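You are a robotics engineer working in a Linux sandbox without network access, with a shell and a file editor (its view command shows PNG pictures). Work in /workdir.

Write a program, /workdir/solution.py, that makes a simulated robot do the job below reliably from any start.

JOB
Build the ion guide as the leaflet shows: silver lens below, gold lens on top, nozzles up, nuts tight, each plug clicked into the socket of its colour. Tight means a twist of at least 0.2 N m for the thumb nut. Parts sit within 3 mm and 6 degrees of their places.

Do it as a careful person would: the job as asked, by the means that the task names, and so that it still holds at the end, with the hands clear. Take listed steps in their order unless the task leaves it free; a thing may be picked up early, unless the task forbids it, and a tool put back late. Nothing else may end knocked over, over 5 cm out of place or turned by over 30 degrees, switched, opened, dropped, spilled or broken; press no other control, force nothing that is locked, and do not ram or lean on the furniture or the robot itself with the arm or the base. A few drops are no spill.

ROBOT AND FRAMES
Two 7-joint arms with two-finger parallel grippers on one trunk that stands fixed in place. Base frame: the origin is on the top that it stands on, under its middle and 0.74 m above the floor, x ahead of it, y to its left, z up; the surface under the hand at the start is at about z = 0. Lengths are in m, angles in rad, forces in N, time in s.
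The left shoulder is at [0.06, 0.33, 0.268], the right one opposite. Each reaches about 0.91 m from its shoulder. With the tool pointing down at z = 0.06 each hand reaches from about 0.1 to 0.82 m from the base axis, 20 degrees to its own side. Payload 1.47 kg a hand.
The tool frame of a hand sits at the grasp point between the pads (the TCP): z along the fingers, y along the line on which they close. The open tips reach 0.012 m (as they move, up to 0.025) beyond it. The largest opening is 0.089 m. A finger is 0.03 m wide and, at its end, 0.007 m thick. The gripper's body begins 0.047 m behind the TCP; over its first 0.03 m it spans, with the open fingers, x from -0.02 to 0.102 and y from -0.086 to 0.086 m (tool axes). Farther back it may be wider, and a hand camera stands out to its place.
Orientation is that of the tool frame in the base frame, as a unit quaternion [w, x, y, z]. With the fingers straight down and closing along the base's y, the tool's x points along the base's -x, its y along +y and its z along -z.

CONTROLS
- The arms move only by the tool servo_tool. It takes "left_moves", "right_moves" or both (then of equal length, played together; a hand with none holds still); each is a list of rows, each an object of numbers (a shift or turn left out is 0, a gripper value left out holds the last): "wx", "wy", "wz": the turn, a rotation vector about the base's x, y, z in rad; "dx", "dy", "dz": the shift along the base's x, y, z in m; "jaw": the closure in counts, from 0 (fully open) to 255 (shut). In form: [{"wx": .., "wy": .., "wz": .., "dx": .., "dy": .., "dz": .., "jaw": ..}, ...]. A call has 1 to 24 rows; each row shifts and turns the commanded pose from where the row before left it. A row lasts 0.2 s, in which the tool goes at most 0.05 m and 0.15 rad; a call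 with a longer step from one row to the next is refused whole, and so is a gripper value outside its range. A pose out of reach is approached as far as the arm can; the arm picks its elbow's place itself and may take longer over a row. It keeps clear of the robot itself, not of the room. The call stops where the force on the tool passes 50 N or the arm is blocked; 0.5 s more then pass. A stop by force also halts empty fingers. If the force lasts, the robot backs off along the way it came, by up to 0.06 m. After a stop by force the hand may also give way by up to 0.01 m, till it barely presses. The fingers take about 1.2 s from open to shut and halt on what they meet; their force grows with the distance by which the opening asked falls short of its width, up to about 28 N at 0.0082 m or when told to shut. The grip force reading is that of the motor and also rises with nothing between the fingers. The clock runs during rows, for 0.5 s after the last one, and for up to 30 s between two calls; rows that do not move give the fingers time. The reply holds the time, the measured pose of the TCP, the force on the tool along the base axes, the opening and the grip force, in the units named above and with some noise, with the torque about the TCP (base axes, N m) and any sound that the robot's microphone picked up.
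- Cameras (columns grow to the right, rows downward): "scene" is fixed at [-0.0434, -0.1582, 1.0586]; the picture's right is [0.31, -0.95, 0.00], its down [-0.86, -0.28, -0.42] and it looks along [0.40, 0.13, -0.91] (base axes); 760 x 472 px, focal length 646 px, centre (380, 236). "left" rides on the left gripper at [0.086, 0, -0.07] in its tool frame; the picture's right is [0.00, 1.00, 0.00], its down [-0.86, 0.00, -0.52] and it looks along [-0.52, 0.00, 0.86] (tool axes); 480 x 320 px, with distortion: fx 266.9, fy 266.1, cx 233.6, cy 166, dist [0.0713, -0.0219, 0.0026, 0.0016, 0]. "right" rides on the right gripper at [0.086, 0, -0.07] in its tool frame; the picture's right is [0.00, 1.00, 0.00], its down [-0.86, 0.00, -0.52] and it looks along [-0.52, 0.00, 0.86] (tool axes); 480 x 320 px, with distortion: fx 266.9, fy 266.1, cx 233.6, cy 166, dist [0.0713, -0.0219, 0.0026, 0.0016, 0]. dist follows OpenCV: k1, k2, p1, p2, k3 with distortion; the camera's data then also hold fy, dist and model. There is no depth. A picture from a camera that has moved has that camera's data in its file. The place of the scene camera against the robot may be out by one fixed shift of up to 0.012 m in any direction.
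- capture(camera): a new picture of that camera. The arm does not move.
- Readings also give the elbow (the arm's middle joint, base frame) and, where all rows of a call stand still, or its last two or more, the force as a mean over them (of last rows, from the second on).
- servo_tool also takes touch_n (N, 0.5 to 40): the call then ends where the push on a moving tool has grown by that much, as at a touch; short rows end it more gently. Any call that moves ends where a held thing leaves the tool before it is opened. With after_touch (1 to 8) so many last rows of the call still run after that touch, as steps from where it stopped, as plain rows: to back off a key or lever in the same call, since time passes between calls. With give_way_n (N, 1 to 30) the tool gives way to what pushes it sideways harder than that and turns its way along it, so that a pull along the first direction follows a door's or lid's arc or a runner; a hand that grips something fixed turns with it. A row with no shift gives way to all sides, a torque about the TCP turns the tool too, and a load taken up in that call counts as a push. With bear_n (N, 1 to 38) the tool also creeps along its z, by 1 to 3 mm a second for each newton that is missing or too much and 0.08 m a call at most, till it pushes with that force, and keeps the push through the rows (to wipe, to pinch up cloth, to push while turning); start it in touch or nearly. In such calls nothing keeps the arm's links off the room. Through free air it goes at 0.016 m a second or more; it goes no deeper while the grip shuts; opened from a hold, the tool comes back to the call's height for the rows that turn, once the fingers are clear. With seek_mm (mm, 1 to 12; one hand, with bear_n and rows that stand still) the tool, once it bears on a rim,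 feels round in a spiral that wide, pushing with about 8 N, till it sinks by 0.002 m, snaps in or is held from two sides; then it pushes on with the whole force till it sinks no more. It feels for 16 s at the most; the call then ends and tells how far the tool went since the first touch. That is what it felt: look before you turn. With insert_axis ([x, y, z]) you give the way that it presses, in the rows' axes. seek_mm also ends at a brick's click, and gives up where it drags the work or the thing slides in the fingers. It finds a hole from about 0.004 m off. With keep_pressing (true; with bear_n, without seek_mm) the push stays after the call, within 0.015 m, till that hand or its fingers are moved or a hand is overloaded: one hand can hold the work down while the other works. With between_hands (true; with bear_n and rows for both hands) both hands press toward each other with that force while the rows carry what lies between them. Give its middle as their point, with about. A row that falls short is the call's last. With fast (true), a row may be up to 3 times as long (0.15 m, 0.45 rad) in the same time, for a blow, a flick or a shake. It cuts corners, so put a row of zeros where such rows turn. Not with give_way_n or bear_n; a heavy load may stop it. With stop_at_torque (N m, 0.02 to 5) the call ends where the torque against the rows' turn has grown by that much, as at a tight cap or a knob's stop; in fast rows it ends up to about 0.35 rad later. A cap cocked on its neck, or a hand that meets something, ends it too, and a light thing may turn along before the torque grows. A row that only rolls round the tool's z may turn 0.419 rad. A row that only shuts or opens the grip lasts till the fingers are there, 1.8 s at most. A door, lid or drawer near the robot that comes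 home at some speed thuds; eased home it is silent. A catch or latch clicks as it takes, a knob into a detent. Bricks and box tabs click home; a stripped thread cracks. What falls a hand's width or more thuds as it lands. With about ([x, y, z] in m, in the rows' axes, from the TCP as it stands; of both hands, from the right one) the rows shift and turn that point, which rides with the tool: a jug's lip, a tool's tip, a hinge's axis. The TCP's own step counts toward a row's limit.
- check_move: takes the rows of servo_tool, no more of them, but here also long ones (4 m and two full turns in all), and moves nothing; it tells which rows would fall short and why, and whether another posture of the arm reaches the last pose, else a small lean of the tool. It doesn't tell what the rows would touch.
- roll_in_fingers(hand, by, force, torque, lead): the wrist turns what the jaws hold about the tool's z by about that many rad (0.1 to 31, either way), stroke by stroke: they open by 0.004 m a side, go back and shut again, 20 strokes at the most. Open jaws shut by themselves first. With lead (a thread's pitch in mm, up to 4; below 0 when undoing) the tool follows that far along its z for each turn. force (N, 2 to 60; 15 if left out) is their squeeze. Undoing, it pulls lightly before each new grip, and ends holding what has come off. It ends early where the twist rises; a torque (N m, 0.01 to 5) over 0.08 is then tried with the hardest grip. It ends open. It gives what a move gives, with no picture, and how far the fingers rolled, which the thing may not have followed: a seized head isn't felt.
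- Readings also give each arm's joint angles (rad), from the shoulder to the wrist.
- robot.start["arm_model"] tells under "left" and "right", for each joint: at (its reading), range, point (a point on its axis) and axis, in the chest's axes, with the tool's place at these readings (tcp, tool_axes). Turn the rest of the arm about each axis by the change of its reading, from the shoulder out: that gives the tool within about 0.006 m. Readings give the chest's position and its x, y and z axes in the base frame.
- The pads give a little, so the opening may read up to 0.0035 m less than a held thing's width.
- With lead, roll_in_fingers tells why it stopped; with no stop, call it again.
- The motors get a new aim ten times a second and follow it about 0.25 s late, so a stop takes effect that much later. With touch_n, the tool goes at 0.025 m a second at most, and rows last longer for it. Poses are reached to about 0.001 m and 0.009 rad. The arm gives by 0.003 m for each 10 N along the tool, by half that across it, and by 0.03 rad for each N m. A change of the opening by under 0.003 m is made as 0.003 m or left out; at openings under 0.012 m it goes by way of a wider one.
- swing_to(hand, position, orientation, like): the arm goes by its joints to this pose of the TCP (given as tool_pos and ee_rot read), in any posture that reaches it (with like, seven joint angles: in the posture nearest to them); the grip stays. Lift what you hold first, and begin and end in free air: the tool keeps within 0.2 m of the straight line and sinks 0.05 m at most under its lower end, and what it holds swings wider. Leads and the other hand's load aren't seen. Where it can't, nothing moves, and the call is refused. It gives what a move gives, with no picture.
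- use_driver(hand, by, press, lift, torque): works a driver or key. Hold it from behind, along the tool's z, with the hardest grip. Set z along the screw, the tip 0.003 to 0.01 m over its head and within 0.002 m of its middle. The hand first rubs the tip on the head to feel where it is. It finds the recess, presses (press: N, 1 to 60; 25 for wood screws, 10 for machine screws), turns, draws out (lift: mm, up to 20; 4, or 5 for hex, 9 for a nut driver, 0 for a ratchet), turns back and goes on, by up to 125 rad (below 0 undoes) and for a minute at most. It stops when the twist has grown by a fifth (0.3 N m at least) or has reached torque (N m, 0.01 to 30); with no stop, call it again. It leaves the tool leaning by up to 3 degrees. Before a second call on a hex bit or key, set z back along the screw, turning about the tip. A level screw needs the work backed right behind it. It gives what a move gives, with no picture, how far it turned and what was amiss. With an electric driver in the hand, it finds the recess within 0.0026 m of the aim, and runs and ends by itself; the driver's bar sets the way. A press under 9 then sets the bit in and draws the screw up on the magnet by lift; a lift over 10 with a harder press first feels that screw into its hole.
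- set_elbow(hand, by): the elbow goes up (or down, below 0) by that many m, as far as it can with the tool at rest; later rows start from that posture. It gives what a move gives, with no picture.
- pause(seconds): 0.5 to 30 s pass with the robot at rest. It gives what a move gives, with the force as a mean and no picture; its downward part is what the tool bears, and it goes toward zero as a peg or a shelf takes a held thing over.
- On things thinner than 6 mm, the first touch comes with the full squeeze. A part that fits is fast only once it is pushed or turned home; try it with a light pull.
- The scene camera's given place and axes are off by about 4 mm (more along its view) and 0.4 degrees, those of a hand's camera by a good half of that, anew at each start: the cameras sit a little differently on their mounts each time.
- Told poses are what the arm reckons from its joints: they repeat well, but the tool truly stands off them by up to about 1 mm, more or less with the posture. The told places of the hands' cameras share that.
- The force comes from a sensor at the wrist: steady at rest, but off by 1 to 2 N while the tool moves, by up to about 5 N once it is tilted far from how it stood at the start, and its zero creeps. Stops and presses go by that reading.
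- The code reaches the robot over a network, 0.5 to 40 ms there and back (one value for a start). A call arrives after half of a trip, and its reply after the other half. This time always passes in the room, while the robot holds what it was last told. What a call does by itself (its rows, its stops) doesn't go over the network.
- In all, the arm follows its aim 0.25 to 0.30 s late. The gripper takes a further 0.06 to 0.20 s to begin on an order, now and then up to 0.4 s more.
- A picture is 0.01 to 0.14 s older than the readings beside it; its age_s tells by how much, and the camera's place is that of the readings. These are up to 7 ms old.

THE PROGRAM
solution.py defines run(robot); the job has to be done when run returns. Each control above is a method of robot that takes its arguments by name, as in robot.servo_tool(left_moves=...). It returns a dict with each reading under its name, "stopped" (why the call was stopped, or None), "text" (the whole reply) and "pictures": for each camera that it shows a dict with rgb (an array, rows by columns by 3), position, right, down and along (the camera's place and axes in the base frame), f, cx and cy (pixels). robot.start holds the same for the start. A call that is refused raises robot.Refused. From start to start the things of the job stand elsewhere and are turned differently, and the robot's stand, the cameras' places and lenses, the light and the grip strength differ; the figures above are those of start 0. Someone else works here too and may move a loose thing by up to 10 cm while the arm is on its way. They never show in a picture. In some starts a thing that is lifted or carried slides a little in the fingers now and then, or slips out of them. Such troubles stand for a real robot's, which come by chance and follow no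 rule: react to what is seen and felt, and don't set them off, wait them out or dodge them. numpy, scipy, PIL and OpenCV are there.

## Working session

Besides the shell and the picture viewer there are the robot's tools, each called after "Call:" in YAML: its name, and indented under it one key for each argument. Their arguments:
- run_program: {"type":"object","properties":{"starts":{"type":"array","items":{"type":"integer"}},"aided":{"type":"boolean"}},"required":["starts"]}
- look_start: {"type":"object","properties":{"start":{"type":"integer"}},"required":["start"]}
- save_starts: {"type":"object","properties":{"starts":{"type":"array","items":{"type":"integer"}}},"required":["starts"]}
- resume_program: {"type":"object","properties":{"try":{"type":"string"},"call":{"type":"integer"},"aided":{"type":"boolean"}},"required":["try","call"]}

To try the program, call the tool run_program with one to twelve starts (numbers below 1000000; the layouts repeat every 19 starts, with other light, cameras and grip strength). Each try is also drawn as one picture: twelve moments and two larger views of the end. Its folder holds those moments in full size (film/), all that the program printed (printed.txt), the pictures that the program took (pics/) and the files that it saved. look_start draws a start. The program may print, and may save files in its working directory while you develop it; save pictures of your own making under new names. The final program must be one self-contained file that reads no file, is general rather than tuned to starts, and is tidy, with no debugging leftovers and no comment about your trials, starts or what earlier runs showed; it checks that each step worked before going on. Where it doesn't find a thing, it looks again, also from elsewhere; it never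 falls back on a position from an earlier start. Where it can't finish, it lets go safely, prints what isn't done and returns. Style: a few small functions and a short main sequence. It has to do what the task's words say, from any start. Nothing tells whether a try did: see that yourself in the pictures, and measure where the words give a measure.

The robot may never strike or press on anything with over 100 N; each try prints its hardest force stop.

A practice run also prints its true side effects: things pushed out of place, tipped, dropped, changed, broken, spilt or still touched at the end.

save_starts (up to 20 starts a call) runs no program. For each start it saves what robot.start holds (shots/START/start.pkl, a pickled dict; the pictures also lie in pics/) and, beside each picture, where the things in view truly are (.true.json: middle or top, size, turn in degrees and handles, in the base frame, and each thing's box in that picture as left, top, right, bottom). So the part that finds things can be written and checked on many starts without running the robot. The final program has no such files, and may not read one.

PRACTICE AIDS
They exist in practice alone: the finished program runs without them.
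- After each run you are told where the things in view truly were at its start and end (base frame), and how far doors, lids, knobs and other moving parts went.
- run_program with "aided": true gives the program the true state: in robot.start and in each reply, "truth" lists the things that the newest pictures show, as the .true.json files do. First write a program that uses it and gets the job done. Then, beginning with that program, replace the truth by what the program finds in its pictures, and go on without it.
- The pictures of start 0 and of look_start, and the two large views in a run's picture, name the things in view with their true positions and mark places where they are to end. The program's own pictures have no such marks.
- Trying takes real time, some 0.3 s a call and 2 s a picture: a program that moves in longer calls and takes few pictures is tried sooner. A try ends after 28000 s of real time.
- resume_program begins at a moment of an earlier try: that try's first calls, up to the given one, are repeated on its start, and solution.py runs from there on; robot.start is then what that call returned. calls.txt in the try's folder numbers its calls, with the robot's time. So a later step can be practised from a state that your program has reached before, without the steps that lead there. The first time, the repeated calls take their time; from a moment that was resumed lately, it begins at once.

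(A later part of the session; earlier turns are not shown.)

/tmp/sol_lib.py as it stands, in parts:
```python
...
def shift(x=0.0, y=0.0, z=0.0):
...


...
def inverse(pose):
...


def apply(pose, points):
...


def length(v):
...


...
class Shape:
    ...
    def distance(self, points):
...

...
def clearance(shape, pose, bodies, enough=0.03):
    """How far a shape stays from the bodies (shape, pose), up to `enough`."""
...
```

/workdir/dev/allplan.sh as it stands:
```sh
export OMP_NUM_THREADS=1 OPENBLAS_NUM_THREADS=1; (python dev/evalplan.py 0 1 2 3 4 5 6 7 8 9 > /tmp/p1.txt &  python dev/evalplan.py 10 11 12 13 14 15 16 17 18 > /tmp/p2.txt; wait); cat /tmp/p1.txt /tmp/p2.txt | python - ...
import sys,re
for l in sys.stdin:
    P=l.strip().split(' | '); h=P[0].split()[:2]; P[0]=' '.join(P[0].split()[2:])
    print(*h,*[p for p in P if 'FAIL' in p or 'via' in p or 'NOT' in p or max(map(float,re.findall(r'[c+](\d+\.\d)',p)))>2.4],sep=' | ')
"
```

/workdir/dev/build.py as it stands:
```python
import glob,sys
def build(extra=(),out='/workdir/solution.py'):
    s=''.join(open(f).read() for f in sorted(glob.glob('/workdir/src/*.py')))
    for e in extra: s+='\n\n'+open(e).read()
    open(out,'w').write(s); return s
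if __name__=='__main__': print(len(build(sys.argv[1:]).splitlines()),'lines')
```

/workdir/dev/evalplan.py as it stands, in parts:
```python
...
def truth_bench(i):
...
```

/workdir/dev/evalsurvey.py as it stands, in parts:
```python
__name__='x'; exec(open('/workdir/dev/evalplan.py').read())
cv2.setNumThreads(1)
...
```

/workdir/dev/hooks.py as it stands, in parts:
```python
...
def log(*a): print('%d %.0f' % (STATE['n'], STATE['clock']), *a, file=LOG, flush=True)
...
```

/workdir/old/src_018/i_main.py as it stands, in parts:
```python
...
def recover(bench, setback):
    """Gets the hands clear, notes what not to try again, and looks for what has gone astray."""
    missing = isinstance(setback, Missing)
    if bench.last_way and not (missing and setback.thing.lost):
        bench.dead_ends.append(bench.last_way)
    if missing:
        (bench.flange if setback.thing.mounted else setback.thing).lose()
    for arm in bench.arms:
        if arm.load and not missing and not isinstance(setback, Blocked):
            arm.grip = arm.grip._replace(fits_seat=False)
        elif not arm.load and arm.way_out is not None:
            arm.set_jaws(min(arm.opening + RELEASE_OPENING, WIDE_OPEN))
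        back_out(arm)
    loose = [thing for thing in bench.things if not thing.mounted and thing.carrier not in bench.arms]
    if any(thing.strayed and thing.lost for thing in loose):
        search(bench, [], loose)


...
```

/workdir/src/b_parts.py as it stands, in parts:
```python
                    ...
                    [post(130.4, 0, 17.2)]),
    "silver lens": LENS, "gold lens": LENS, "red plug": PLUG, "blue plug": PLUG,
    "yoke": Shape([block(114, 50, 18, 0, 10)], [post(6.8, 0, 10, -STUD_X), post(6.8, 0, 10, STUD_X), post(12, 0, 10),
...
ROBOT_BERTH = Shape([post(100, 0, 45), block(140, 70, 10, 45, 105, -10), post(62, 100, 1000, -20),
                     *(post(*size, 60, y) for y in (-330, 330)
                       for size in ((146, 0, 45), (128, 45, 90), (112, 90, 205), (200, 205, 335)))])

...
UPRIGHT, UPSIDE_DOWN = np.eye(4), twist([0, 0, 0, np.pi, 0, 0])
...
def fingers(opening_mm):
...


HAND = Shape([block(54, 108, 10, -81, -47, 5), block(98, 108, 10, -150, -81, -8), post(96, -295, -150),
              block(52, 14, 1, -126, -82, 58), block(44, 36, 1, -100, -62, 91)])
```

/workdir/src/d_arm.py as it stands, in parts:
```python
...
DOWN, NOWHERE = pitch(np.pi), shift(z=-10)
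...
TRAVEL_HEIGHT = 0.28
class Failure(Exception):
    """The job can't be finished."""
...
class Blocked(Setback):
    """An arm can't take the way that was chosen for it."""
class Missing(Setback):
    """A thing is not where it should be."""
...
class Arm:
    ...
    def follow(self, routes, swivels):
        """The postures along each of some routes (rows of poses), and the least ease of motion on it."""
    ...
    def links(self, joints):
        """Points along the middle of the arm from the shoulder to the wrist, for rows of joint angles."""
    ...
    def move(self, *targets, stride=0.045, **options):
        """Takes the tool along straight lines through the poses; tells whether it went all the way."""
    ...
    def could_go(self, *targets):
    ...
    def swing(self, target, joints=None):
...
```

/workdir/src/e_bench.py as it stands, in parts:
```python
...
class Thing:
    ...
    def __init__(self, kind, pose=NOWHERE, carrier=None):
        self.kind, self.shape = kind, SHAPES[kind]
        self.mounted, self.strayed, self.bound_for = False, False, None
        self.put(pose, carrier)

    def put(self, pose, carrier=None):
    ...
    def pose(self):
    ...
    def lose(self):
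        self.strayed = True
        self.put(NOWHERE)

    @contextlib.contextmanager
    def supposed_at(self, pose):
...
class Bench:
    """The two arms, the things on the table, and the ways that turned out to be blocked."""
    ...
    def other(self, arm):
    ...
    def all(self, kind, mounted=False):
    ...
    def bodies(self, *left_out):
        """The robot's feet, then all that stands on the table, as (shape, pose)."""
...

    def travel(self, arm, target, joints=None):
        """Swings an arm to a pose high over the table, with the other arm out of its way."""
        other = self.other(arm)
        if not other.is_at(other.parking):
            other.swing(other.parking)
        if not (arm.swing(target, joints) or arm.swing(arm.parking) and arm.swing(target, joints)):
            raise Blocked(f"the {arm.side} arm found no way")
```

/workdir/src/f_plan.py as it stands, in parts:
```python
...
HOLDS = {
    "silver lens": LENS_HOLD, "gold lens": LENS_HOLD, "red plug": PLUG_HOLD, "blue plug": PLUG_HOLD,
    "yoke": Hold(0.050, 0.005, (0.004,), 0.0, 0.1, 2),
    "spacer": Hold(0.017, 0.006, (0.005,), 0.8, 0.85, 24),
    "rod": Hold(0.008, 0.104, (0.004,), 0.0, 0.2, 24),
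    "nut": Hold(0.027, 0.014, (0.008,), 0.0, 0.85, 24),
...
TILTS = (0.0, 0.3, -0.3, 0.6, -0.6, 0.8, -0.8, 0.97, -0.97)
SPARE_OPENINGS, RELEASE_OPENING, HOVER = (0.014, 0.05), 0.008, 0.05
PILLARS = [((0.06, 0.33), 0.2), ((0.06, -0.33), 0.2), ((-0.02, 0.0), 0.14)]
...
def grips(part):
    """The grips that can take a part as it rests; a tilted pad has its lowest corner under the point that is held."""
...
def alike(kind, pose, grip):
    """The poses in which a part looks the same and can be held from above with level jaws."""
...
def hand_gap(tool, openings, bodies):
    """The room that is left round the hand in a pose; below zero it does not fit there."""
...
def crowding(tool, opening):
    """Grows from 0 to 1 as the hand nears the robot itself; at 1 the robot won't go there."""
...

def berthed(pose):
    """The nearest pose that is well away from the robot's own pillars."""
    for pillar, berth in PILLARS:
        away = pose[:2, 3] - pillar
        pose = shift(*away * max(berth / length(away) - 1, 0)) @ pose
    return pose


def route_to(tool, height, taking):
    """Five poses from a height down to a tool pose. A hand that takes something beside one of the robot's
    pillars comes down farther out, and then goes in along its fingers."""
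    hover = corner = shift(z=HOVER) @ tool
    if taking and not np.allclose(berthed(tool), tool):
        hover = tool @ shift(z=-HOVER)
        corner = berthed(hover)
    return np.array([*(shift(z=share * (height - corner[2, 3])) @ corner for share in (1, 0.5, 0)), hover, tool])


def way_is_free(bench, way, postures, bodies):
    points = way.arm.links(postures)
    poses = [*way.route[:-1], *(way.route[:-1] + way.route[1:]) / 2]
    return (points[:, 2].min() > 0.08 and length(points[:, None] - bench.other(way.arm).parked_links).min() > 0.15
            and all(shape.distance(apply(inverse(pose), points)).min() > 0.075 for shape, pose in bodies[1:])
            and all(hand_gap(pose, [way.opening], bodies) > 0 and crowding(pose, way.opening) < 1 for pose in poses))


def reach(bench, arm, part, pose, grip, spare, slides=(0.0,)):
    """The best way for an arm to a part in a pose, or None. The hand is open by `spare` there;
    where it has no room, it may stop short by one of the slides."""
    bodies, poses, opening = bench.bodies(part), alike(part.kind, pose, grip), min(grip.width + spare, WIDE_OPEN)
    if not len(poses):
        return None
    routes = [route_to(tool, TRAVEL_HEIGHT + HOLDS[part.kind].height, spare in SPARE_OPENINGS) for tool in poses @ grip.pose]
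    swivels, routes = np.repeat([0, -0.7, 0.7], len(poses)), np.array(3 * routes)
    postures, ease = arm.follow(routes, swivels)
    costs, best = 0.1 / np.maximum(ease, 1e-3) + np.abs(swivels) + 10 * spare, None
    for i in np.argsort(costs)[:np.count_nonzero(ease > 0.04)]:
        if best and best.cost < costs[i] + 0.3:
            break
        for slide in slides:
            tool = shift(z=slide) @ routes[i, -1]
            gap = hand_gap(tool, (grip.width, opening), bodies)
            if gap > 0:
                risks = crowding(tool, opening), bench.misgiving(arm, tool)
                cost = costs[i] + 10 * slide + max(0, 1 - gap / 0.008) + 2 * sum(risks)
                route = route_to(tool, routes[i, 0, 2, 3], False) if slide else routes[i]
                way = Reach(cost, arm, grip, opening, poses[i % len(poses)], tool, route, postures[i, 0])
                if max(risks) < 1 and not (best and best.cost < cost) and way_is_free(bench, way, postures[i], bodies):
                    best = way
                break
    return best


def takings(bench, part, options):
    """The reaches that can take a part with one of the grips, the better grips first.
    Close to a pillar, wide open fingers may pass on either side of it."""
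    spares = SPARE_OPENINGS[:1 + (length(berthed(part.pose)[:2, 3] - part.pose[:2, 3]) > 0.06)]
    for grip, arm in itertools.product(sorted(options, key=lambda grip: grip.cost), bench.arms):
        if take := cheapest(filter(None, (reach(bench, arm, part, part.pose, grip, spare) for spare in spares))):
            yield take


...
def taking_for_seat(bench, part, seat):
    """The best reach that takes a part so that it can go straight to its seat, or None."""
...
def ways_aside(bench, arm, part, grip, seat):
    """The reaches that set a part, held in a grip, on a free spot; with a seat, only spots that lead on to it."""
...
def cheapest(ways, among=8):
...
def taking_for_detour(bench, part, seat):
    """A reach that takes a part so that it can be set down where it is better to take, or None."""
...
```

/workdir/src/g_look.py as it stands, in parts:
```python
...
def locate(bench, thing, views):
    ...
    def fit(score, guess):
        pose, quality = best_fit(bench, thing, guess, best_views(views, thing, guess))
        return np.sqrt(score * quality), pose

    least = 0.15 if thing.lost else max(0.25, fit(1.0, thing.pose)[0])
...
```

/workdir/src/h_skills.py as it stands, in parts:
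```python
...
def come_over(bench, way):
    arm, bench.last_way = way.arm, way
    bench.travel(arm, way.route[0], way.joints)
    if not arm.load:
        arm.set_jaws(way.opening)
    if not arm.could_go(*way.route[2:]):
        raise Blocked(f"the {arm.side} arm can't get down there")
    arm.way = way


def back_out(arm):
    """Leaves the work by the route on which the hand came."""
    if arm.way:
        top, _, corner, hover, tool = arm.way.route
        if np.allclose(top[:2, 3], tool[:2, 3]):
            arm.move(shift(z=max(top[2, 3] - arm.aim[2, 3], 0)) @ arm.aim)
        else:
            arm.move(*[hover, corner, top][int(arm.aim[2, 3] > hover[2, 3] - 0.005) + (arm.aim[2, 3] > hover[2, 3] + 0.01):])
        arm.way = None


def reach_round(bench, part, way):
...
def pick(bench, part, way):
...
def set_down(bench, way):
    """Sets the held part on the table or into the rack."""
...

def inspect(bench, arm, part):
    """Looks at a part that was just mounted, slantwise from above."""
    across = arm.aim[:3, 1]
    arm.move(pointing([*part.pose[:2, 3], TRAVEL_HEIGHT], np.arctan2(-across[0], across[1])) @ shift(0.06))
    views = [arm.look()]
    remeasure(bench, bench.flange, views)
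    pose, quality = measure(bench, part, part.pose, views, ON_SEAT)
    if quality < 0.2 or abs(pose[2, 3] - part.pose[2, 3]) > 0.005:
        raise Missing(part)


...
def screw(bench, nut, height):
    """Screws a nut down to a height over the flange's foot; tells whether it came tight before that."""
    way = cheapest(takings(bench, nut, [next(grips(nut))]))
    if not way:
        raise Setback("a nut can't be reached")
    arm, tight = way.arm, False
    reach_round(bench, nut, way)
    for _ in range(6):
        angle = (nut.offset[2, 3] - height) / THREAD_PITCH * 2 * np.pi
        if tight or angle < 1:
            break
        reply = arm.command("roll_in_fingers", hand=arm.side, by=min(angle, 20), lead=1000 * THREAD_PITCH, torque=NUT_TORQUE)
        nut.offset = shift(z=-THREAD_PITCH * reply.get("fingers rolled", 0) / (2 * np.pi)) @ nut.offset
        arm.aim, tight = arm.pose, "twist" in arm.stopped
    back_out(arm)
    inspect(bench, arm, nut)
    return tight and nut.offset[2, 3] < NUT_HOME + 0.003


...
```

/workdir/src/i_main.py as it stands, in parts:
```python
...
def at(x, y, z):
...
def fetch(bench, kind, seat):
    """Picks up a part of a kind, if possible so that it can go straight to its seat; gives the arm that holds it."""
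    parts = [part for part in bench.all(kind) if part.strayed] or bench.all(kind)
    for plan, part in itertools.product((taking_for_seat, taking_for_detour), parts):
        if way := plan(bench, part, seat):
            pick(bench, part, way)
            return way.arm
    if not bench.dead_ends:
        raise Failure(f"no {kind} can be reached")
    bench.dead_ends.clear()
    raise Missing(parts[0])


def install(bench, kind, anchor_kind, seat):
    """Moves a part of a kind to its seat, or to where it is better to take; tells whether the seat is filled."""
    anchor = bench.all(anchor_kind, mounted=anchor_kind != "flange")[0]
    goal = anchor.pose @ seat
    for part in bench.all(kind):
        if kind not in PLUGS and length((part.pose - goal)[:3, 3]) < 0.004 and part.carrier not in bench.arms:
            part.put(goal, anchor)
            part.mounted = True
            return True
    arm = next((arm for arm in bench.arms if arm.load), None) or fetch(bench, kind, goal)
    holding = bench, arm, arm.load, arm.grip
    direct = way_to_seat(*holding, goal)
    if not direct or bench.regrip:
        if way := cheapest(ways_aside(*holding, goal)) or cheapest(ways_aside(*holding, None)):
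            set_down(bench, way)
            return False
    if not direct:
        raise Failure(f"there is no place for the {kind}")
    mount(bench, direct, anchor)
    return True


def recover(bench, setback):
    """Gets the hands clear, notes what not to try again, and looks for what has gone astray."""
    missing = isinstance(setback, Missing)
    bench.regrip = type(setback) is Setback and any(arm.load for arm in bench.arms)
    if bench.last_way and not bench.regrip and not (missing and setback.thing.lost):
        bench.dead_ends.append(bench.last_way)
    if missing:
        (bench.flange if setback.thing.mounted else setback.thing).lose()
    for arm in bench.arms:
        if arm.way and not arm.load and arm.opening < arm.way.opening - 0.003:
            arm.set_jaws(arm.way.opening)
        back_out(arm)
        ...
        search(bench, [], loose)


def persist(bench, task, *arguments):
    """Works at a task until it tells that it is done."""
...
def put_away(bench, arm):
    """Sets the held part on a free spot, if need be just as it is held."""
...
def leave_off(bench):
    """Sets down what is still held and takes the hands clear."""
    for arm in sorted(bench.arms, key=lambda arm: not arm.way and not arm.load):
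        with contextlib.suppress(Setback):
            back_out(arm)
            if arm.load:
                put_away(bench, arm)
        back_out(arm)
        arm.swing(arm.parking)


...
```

```bash
cd /workdir && cat > dev/sub.py <<'E'
def sub(p,*pairs):
    p='/workdir/'+p; s=open(p).read()
    for a,b in pairs:
        assert s.count(a)==1,(p,a,s.count(a))
        s=s.replace(a,b)
    open(p,'w').write(s)
E
grep -h -m1 "the commanded" runs/018_start8/log.txt | sed 's/.*stopped in row/stopped in row/' | cut -c1-250
python - <<'E'
exec(open('/workdir/dev/sub.py').read())
sub('src/h_skills.py',
('''    if arm.way:
        top, _, corner, hover, tool = arm.way.route
        if np.allclose(top[:2, 3], tool[:2, 3]):
            arm.move(shift(z=max(top[2, 3] - arm.aim[2, 3], 0)) @ arm.aim)
        else:
            arm.move(*[hover, corner, top][int(arm.aim[2, 3] > hover[2, 3] - 0.005) + (arm.aim[2, 3] > hover[2, 3] + 0.01):])
        arm.way = None
''','''    if arm.way:
        route = arm.way.route
        if is_upright(route):
            arm.move(shift(z=max(route[0, 2, 3] - arm.aim[2, 3], 0)) @ arm.aim)
        else:
            nearest = length(route[:, :3, 3] - arm.aim[:3, 3]).argmin()
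            arm.move(*route[:max(nearest, 1)][::-1])
        arm.way = None
'''),
('''    if not arm.could_go(*way.route[2:]):''','''    if not arm.could_go(*way.route[2:], *way.route[3::-1]):'''),
('''def inspect(bench, arm, part):
    """Looks at a part that was just mounted, slantwise from above."""''','''def inspect(bench, arm, part, leeway):
    """Looks at a part that was just mounted, slantwise from above; tells how much higher it sits than it should."""'''),
('''    if quality < 0.2 or abs(pose[2, 3] - part.pose[2, 3]) > 0.005:
        raise Missing(part)
''','''    if quality < 0.2 or abs(pose[2, 3] - part.pose[2, 3]) > leeway:
        raise Missing(part)
    return pose[2, 3] - part.pose[2, 3]
'''),
('''        inspect(bench, arm, part)
    part.mounted''','''        inspect(bench, arm, part, 0.005)
    part.mounted'''),
('''    inspect(bench, arm, nut)
''','''    if (lag := inspect(bench, arm, nut, 0.009)) > 0.004:
        nut.offset = shift(z=lag) @ nut.offset
'''))
sub('src/f_plan.py',
('''def way_is_free(bench, way, postures, bodies):
    points = way.arm.links(postures)
    poses = [*way.route[:-1], *(way.route[:-1] + way.route[1:]) / 2]
    return (points[:, 2].min() > 0.08 and length(points[:, None] - bench.other(way.arm).parked_links).min() > 0.15
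            and all(shape.distance(apply(inverse(pose), points)).min() > 0.075 for shape, pose in bodies[1:])
            and all(hand_gap(pose, [way.opening], bodies) > 0 and crowding(pose, way.opening) < 1 for pose in poses))
''','''def is_upright(route):
    return np.allclose(route[0, :2, 3], route[-1, :2, 3])


def way_is_free(bench, part, way, postures, bodies):
    """Whether the arm's links, its hand and the part that it carries keep clear of everything on a way."""
    points, tools = way.arm.links(postures), [*way.route[:-1], *(way.route[:-1] + way.route[1:]) / 2]
    carried = [] if is_upright(way.route) else tools @ inverse(way.grip.pose)
    return (points[:, 2].min() > 0.08 and length(points[:, None] - bench.other(way.arm).parked_links).min() > 0.15
            and all(shape.distance(apply(inverse(pose), points)).min() > 0.075 for shape, pose in bodies[1:])
            and all(hand_gap(tool, [way.opening], bodies) > 0 and crowding(tool, way.opening) < 1 for tool in tools)
            and all(clearance(part.shape, pose, bodies) > 0 for pose in carried))
'''),
('''                if max(risks) < 1 and not (best and best.cost < cost) and way_is_free(bench, way, postures[i], bodies):
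''','''                better = not best or cost < best.cost
                if better and max(risks) < 1 and way_is_free(bench, part, way, postures[i], bodies):
'''))
sub('src/i_main.py',
('''    if not bench.dead_ends:
        raise Failure(f"no {kind} can be reached")
    bench.dead_ends.clear()
    raise Missing(parts[0])
''','''    if not parts[0].strayed:
        raise Missing(parts[0])
    bench.start_afresh(f"no {kind} can be reached")
'''),
('''    if not direct:
        raise Failure(f"there is no place for the {kind}")
''','''    if not direct:
        bench.start_afresh(f"there is no place for the {kind}")
'''),
('''    if bench.last_way and not bench.regrip and not (missing and setback.thing.lost):
        bench.dead_ends.append(bench.last_way)
    if missing:
''','''    if bench.last_way and not (missing and setback.thing.lost):
        bench.dead_ends.append(bench.last_way)
    bench.last_way = None
    if missing:
'''),
('''        with contextlib.suppress(Setback):
            back_out(arm)
            if arm.load:
                put_away(bench, arm)
        back_out(arm)
        arm.swing(arm.parking)
''','''        for _ in range(3):
            with contextlib.suppress(Setback):
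                back_out(arm)
                if arm.load:
                    put_away(bench, arm)
                arm.swing(arm.parking)
                break
'''))
sub('src/e_bench.py',
('''    def travel(self''','''    def start_afresh(self, trouble):
        """When no way is left, gives those that failed before another chance."""
        error = Blocked(trouble) if self.dead_ends else Failure(trouble)
        self.dead_ends, self.last_way = [], None
        raise error

    def travel(self'''),
('''        self.mounted, self.strayed, self.bound_for = False, False, None
''','''        self.mounted, self.strayed, self.bound_for, self.missed_at = False, False, None, []
'''),
('''        self.strayed = True
        self.put(NOWHERE)
''','''        self.strayed = True
        self.missed_at.append(self.pose)
        self.put(NOWHERE)
'''))
sub('src/g_look.py',
('''        return np.sqrt(score * quality), pose
''','''        misses = sum(length((pose - missed)[:3, 3]) < 0.01 for missed in thing.missed_at)
        return np.sqrt(score * quality) * 0.8 ** min(misses, 3), pose
'''))
E
timeout 570 bash dev/allplan.sh | sed 's/ | rod:NOT IN TRUTH//g' | cut -c1-420
```

```text
stopped in row 6 (left hand)': "the force on the tool changed by as much as was asked; the commanded pose now lies on the row's line, as far along as the tool got"}
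0 | 31s | red:via(r-0.3 c1.3 g1.3 to [ 0.21 -0.06] z0.0)r1.0 c1.7+1.3 g0.0 s0 | blu:via(l-0.0 c1.5 g1.0 to [ 0.29 -0.14] z0.0)r0.8 c1.0+1.7 g0.3 s0 | spa:l-0.6 c2.8+1.8 g2.1 s40
1 | 30s | red:r1.0 c4.0+1.3 g0.0 s0 | yok:via(l-0.6 c1.0 g1.6 to [0.26 0.18] z1.0)r-0.0 c1.1+2.0 g0.0 s48 | yok:via(r-0.6 c2.9 g1.6 to [0.14 0.1 ] z1.0)r-0.0 c1.3+1.1 g0.0 s0
2 | 38s | red:via(r-0.3 c1.0 g1.3 to [0.39 0.16] z0.0)r0.8 c1.2+1.8 g0.3 s0 | yok:via(l0.3 c3.0 g1.3 to [0.44 0.48] z1.0)l-0.0 c1.2+2.0 g0.0 s48
3 | 23s | yok:via(l-0.3 c2.3 g1.3 to [ 0.2  -0.12] z1.0)l-0.0 c1.0+1.1 g0.0 s0 | spa:r0.8 c2.7+1.9 g0.0 s0
4 | 42s | red:via(r-0.3 c1.1 g1.3 to [0.17 0.1 ] z0.0)r0.8 c1.3+1.5 g0.3 s0 | blu:via(r-0.0 c1.1 g1.0 to [0.16 0.08] z0.0)r1.0 c1.0+1.2 g0.0 s0 | yok:l-0.0 c2.5+1.9 g0.0 s48 | yok:via(r-0.6 c2.9 g2.6 to [0.18 0.14] z1.0)r-0.0 c1.0+1.0 g0.0 s0 | nut:r-0.6 c3.0+0.7 g0.9 s0
5 | 47s | red:via(r-0.3 c1.8 g1.3 to [0.34 0. ] z0.0)r0.8 c1.2+1.8 g0.3 s0 | blu:via(r-0.3 c0.9 g1.3 to [0.34 0.  ] z0.0)r0.8 c1.2+1.9 g0.3 s0 | yok:via(r-0.0 c2.0 g2.0 to [ 0.24 -0.02] z1.0)l-0.0 c1.3+1.9 g0.0 s48 | yok:r-0.0 c3.0+1.0 g0.0 s0 | spa:r0.8 c3.3+1.9 g0.0 s0 | nut:r-0.6 c3.2+0.8 g0.9 s0
6 | 39s | red:via(r-0.6 c2.6 g1.6 to [ 0.21 -0.1 ] z0.0)r1.0 c1.7+1.5 g0.0 s0 | yok:via(l-0.3 c2.5 g1.3 to [ 0.24 -0.08] z1.0)l-0.0 c1.1+2.0 g0.0 s48 | spa:r0.8 c2.7+1.9 g0.0 s0
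7 | 31s | red:via(r-0.0 c2.3 g1.0 to [ 0.42 -0.08] z0.0)l1.0 c1.0+1.3 g0.0 s0 | blu:r1.0 c2.6+1.4 g0.0 s0 | spa:r0.8 c3.4+1.8 g0.0 s0
8 | 35s | blu:l0.8 c3.2+1.7 g0.3 s0 | spa:r0.8 c2.6+2.1 g0.0 s40 | yok:via(l-0.3 c2.7 g2.3 to [0.16 0.1 ] z1.0)r-0.0 c1.2+1.2 g0.0 s0
9 | 33s | blu:via(r-0.0 c1.4 g1.0 to [ 0.34 -0.14] z0.0)l1.0 c1.3+1.3 g0.0 s0 | yok:via(r-0.6 c1.5 g1.6 to [ 0.28 -0.18] z1.0)l-0.0 c1.2+0.8 g0.0 s0
10 | 34s | blu:via(r-0.0 c1.6 g1.0 to [ 0.43 -0.06] z0.0)r0.8 c1.0+1.6 g0.3 s0 | yok:via(l1.0 c4.7 g3.0 to [0.32 0.28] z1.0)l-0.0 c1.4+1.8 g0.0 s48
11 | 29s | red:via(r-0.0 c1.0 g1.0 to [ 0.37 -0.02] z0.0)l1.0 c1.0+1.3 g0.0 s0 | yok:via(l-0.6 c1.2 g1.6 to [0.42 0.  ] z1.0)r-0.0 c1.0+1.9 g0.0 s48 | yok:via(r-0.3 c1.3 g1.3 to [ 0.38 -0.08] z1.0)l-0.0 c1.1+0.8 g0.0 s0 | nut:l-0.3 c2.7+0.7 g0.5 s0
12 | 28s | red:via(r-0.0 c1.7 g1.0 to [ 0.44 -0.02] z0.0)l1.0 c1.6+1.3 g0.0 s0 | yok:l-0.0 c2.6+1.2 g0.0 s0
13 | 26s | spa:l0.8 c1.0+2.5 g0.0 s40 | spa:FAIL at [0.109 0.246]
14 | 35s | red:via(l0.8 c1.5 g2.8 to [ 0.31 -0.24] z0.0)r0.8 c1.7+2.2 g0.3 s0 | sil:l-0.0 c2.6+2.2 g0.0 s72 | spa:r0.8 c3.0+2.1 g0.0 s48 | spa:l-0.6 c2.9+1.7 g2.1 s0
15 | 40s | red:via(r-0.6 c1.1 g2.6 to [0.21 0.14] z0.0)r0.8 c1.2+1.7 g0.3 s0 | blu:via(r-0.6 c1.6 g1.6 to [0.2  0.12] z0.0)r0.8 c1.1+1.6 g0.3 s0 | yok:via(l0.6 c1.9 g1.6 to [ 0.16 -0.1 ] z1.0)l-0.0 c1.1+1.3 g0.0 s0 | spa:r0.8 c3.2+1.8 g0.0 s0
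16 | 48s | red:via(r-0.6 c4.3 g1.6 to [ 0.39 -0.26] z0.0)r1.0 c1.8+1.2 g0.0 s0 | spa:FAIL at [0.032 0.252]
17 | 35s | red:via(r-0.3 c1.9 g2.3 to [ 0.27 -0.06] z0.0)r0.8 c1.0+1.8 g0.3 s0 | spa:r0.8 c3.0+2.1 g0.0 s48 | spa:r0.8 c2.8+2.1 g0.0 s40 | yok:via(l0.3 c3.2 g1.3 to [ 0.2  -0.04] z1.0)r-0.0 c1.5+1.1 g0.0 s0
18 | 39s | red:via(r-0.6 c1.0 g1.6 to [ 0.27 -0.04] z0.0)r0.8 c1.0+1.6 g0.3 s0 | yok:l-0.0 c3.4+2.0 g0.0 s48 | yok:via(r-0.3 c1.1 g1.3 to [0.22 0.1 ] z1.0)r-0.0 c1.1+0.8 g0.0 s0
```

```bash
cd /workdir && cat > /tmp/t5.py <<'E'
__name__='x'
exec(open('/workdir/dev/evalplan.py').read())
import collections
for i,xy in ((13,(0.109,0.246)),(16,(0.032,0.252))):
    b=truth_bench(i)
    for t in b.things:
        if t.kind in('yoke','rod','red plug','blue plug','silver lens'): t.put(NOWHERE)
    p=min(b.all('spacer'),key=lambda t:length(t.pose[:2,3]-xy))
    print(i,[(t.kind,np.round(t.pose[:2,3],2).tolist()) for t in b.things if length(t.pose[:2,3]-xy)<0.3 and not t.lost and t is not p])
    bodies=b.bodies(p)
    for g in grips(p):
      for arm in b.arms:
        for spare in SPARE_OPENINGS:
            op=g.width+spare; poses=alike('spacer',p.pose,g); routes=np.array(3*[route_to(t,0.286,True) for t in poses@g.pose]); sw=np.repeat([0,-.7,.7],len(poses))
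            post,ease=arm.follow(routes,sw); C=collections.Counter()
            for k in range(len(routes)):
                t=routes[k,-1]
                if hand_gap(t,(g.width,op),bodies)<=0 or crowding(t,op)>=1: continue
                if ease[k]<=.04: C['ik']+=1; continue
                pts=arm.links(post[k]); tools=[*routes[k,:-1],*(routes[k,:-1]+routes[k,1:])/2]
                if pts[:,2].min()<=.08: C['low']+=1
                elif length(pts[:,None]-b.other(arm).parked_links).min()<=.15: C['other%.2f'%length(pts[:,None]-b.other(arm).parked_links).min()]+=1
                elif not all(s.distance(apply(inverse(q),pts)).min()>.075 for s,q in bodies[1:]): C['links']+=1
                elif not all(hand_gap(t,[op],bodies)>0 for t in tools): C['gap']+=1
                elif not all(crowding(t,op)<1 for t in tools): C['crowd%s'%[j for j,t in enumerate(tools) if crowding(t,op)>=1]]+=1
                else: C['OK']+=1
            if C: print('  ',arm.side,'%.2f'%np.arctan2(g.pose[2,0],-g.pose[2,2]),spare,dict(C))
E
python /tmp/t5.py | cut -c1-220
```

```text
13 [('flange', [0.22, 0.09]), ('spacer', [0.26, 0.38])]
   left -0.30 0.014 {'ik': 3}
   left -0.30 0.05 {'ik': 3}
   right -0.30 0.014 {'gap': 3}
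   right -0.30 0.05 {'gap': 3}
   left 0.97 0.014 {'ik': 3}
   right 0.97 0.014 {'links': 3}
16 [('spacer', [0.28, 0.21]), ('spacer', [0.08, 0.16])]
```

```bash
cd /workdir && cat > /tmp/t6.py <<'E'
__name__='x'
exec(open('/workdir/dev/evalplan.py').read())
for i,xy in ((13,(0.109,0.246)),(16,(0.032,0.252))):
    b=truth_bench(i)
    for t in b.things:
        if t.kind in('yoke','rod','red plug','blue plug','silver lens'): t.put(NOWHERE)
    p=min(b.all('spacer'),key=lambda t:length(t.pose[:2,3]-xy)); bodies=b.bodies(p)
    for g in grips(p):
        tilt=np.arctan2(g.pose[2,0],-g.pose[2,2])
        if abs(tilt)<.25: continue
        out=[]
        for op in (.031,.067,.0885):
            T=alike('spacer',p.pose,g)@g.pose
            best=max(T,key=lambda t:min(hand_gap(t,(g.width,op),bodies),-.05*(crowding(t,op)-1)))
            out.append('op%.0f gap %.1f hand %.1f jaws %.1f'%(op*1000,1000*hand_gap(best,(g.width,op),bodies),*[1000*clearance(s,best,[(ROBOT_BERTH,UPRIGHT)]) for s in (HAND,fingers(round(op*1000)))]))
        print(i,'%.2f'%tilt,' | '.join(out))
E
python /tmp/t6.py | cut -c1-220
```

```text
13 0.30 op31 gap 0.5 hand -9.0 jaws -8.0 | op67 gap 0.5 hand -9.0 jaws -15.8 | op88 gap 0.5 hand -9.0 jaws -19.1
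13 -0.30 op31 gap 11.0 hand 0.4 jaws 3.5 | op67 gap 11.0 hand 0.4 jaws 10.7 | op88 gap 11.0 hand 0.4 jaws 17.3
13 0.60 op31 gap 2.6 hand -3.4 jaws -7.6 | op67 gap -7.4 hand -13.4 jaws -8.3 | op88 gap -7.4 hand -13.4 jaws -5.3
13 -0.60 op31 gap 1.7 hand 30.0 jaws -6.0 | op67 gap -6.2 hand 30.0 jaws 1.0 | op88 gap 1.7 hand 30.0 jaws -5.3
13 0.80 op31 gap 12.3 hand 10.0 jaws -3.4 | op67 gap 14.0 hand 10.0 jaws -4.5 | op88 gap 14.0 hand 10.0 jaws -0.4
13 -0.80 op31 gap -1000.0 hand -5.2 jaws -6.1 | op67 gap -1000.0 hand -5.2 jaws -18.4 | op88 gap -1000.0 hand -5.2 jaws -18.8
13 0.97 op31 gap 2.9 hand 30.0 jaws 0.2 | op67 gap 2.9 hand 30.0 jaws -0.0 | op88 gap 4.5 hand 23.9 jaws 4.4
13 -0.97 op31 gap -1000.0 hand -28.5 jaws -3.1 | op67 gap -1000.0 hand -28.5 jaws -15.7 | op88 gap -1000.0 hand -28.5 jaws -16.4
16 0.30 op31 gap -16.7 hand -22.7 jaws -20.8 | op67 gap -16.7 hand -22.7 jaws -19.2 | op88 gap -16.7 hand -22.7 jaws -21.9
16 -0.30 op31 gap -1.7 hand -13.6 jaws -11.8 | op67 gap -1.7 hand -13.6 jaws -7.1 | op88 gap -1.7 hand -13.6 jaws -0.7
16 0.60 op31 gap -8.7 hand -12.2 jaws -19.9 | op67 gap -19.1 hand -7.6 jaws -22.4 | op88 gap -14.8 hand -20.8 jaws -19.4
16 -0.60 op31 gap 3.4 hand 17.6 jaws -13.9 | op67 gap 3.4 hand 17.6 jaws -6.6 | op88 gap 3.4 hand 17.6 jaws 1.3
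16 0.80 op31 gap 2.9 hand -0.7 jaws -11.3 | op67 gap 2.9 hand -0.7 jaws -3.5 | op88 gap 2.9 hand -0.7 jaws 4.9
16 -0.80 op31 gap -1000.0 hand 30.0 jaws -16.4 | op67 gap -1000.0 hand 30.0 jaws -13.5 | op88 gap -1000.0 hand 30.0 jaws -7.2
16 0.97 op31 gap -4.6 hand -6.5 jaws -7.3 | op67 gap -4.6 hand -6.5 jaws 0.7 | op88 gap 7.0 hand 21.1 jaws -2.0
16 -0.97 op31 gap -1000.0 hand 30.0 jaws -12.5 | op67 gap -1000.0 hand 30.0 jaws -9.0 | op88 gap -1000.0 hand 30.0 jaws -2.0
```

```bash
cd /workdir && python - <<'E'
exec(open('/workdir/dev/sub.py').read())
sub('src/b_parts.py',('((146, 0, 45), (128, 45, 90), (112, 90, 205), (200, 205, 335))','((140, 0, 45), (122, 45, 90), (106, 90, 205), (194, 205, 335))'))
sub('src/f_plan.py',
('(0.014, 0.05), 0.008','(0.014, 0.075), 0.008'),
('''def berthed(pose):
    """The nearest pose that is well away from the robot's own pillars."""
    for pillar, berth in PILLARS:
        away = pose[:2, 3] - pillar
        pose = shift(*away * max(berth / length(away) - 1, 0)) @ pose
    return pose


def route_to(tool, height, taking):
    """Five poses from a height down to a tool pose. A hand that takes something beside one of the robot's
    pillars comes down farther out, and then goes in along its fingers."""
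    hover = corner = shift(z=HOVER) @ tool
    if taking and not np.allclose(berthed(tool), tool):
        hover = tool @ shift(z=-HOVER)
        corner = berthed(hover)
    return''','''def berthed(pose, share=1.0):
    """The nearest pose that is well away from the robot's own pillars."""
    for pillar, berth in PILLARS:
        away = pose[:2, 3] - pillar
        pose = shift(*away * max(share * berth / length(away) - 1, 0)) @ pose
    return pose


def hemmed_in(pose):
    """How much closer a pose is to one of the robot's pillars than is comfortable."""
    return length((berthed(pose) - pose)[:2, 3])


def route_to(tool, height, share=0.0):
    """Five poses from a height down to a tool pose. With a share of the berth round the robot's pillars,
    the hand comes down that far out, and then goes in along its fingers."""
    hover = tool @ shift(z=-HOVER) if share else shift(z=HOVER) @ tool
    corner = berthed(hover, share)
    return'''),
('''    routes = [route_to(tool, TRAVEL_HEIGHT + HOLDS[part.kind].height, spare in SPARE_OPENINGS) for tool in poses @ grip.pose]
    swivels, routes = np.repeat([0, -0.7, 0.7], len(poses)), np.array(3 * routes)
''','''    height = TRAVEL_HEIGHT + HOLDS[part.kind].height
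    shares = (1.0, 0.78) if spare in SPARE_OPENINGS and hemmed_in(pose) else (0.0,)
    routes = [route_to(tool, height, share) for share in shares for tool in poses @ grip.pose]
    swivels, routes = np.repeat([0, -0.7, 0.7], len(routes)), np.array(3 * routes)
'''),
('''+ np.abs(swivels) + 10 * spare, None''','''+ np.abs(swivels) + 5 * spare, None'''),
('''                route = route_to(tool, routes[i, 0, 2, 3], False) if slide else routes[i]
''','''                route = route_to(tool, height) if slide else routes[i]
'''),
('''(length(berthed(part.pose)[:2, 3] - part.pose[:2, 3]) > 0.06)''','''(hemmed_in(part.pose) > 0.06)'''))
E
export OMP_NUM_THREADS=1; (python dev/evalplan.py 13 5 0 15 > /tmp/p1.txt & python dev/evalplan.py 16 14 4 > /tmp/p2.txt; wait); cat /tmp/p1.txt /tmp/p2.txt | python -c "
import sys,re
for l in sys.stdin:
    P=l.strip().split(' | '); h=P[0].split()[:2]; P[0]=' '.join(P[0].split()[2:])
    print(*h,*[p for p in P if p[:3] in('spa','nut') and ('FAIL' in p or 'via' in p or max(map(float,re.findall(r'[c+](\d+\.\d)',p)))>2.4)],sep=' | ')
"
```

```text
13 | 66s | spa:l0.8 c0.9+2.5 g0.0 s40 | spa:via(r1.0 c3.3 g2.0 to [ 0.34 -0.08] z1.0)l0.8 c0.9+1.7 g0.0 s0
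5 | 52s | spa:r0.8 c3.0+1.8 g0.0 s0 | nut:r-0.6 c2.7+0.7 g0.9 s0
0 | 52s
15 | 46s | spa:r0.8 c3.0+1.8 g0.0 s0
16 | 70s | spa:via(r1.0 c3.3 g2.0 to [0.26 0.18] z1.0)r0.8 c0.9+1.8 g0.0 s0
14 | 52s | spa:r0.8 c2.9+2.0 g0.0 s40 | spa:l-0.6 c2.5+1.7 g2.1 s0
4 | 63s | nut:r-0.6 c2.8+0.7 g0.9 s0
```

```bash
cd /workdir && cat > dev/x_near.py <<'E'
def clear_away(bench, part):
    if hemmed_in(part.pose) < 0.05 and part.carrier not in bench.arms: return True
    seat = bench.flange.pose @ at(45, 0, 144 if part.kind == 'spacer' else 166)
    arm = next((arm for arm in bench.arms if arm.load), None)
    if not arm:
        t0 = time.process_time()
        way = taking_for_seat(bench, part, seat) or taking_for_detour(bench, part, seat)
        log('planned', time.process_time() - t0)
        if not way: bench.start_afresh('no way')
        pick(bench, part, way); arm = way.arm
    set_down(bench, cheapest(ways_aside(bench, arm, part, arm.grip, None)))
def real_run(robot):
    bench = Bench(robot)
    for arm in bench.arms: arm.move(shift(z=0.34 - arm.aim[2, 3]) @ arm.aim)
    persist(bench, get_to_know)
    for part in bench.all('spacer') + bench.all('nut'):
        if hemmed_in(part.pose) > 0.075:
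            try: persist(bench, clear_away, part)
            except Failure as e: log('FAILURE', e); print('failure', part.kind)
    leave_off(bench)
ATTEMPTS = 12
E
python dev/build.py dev/hooks.py dev/x_near.py
```

```text
1588 lines
```

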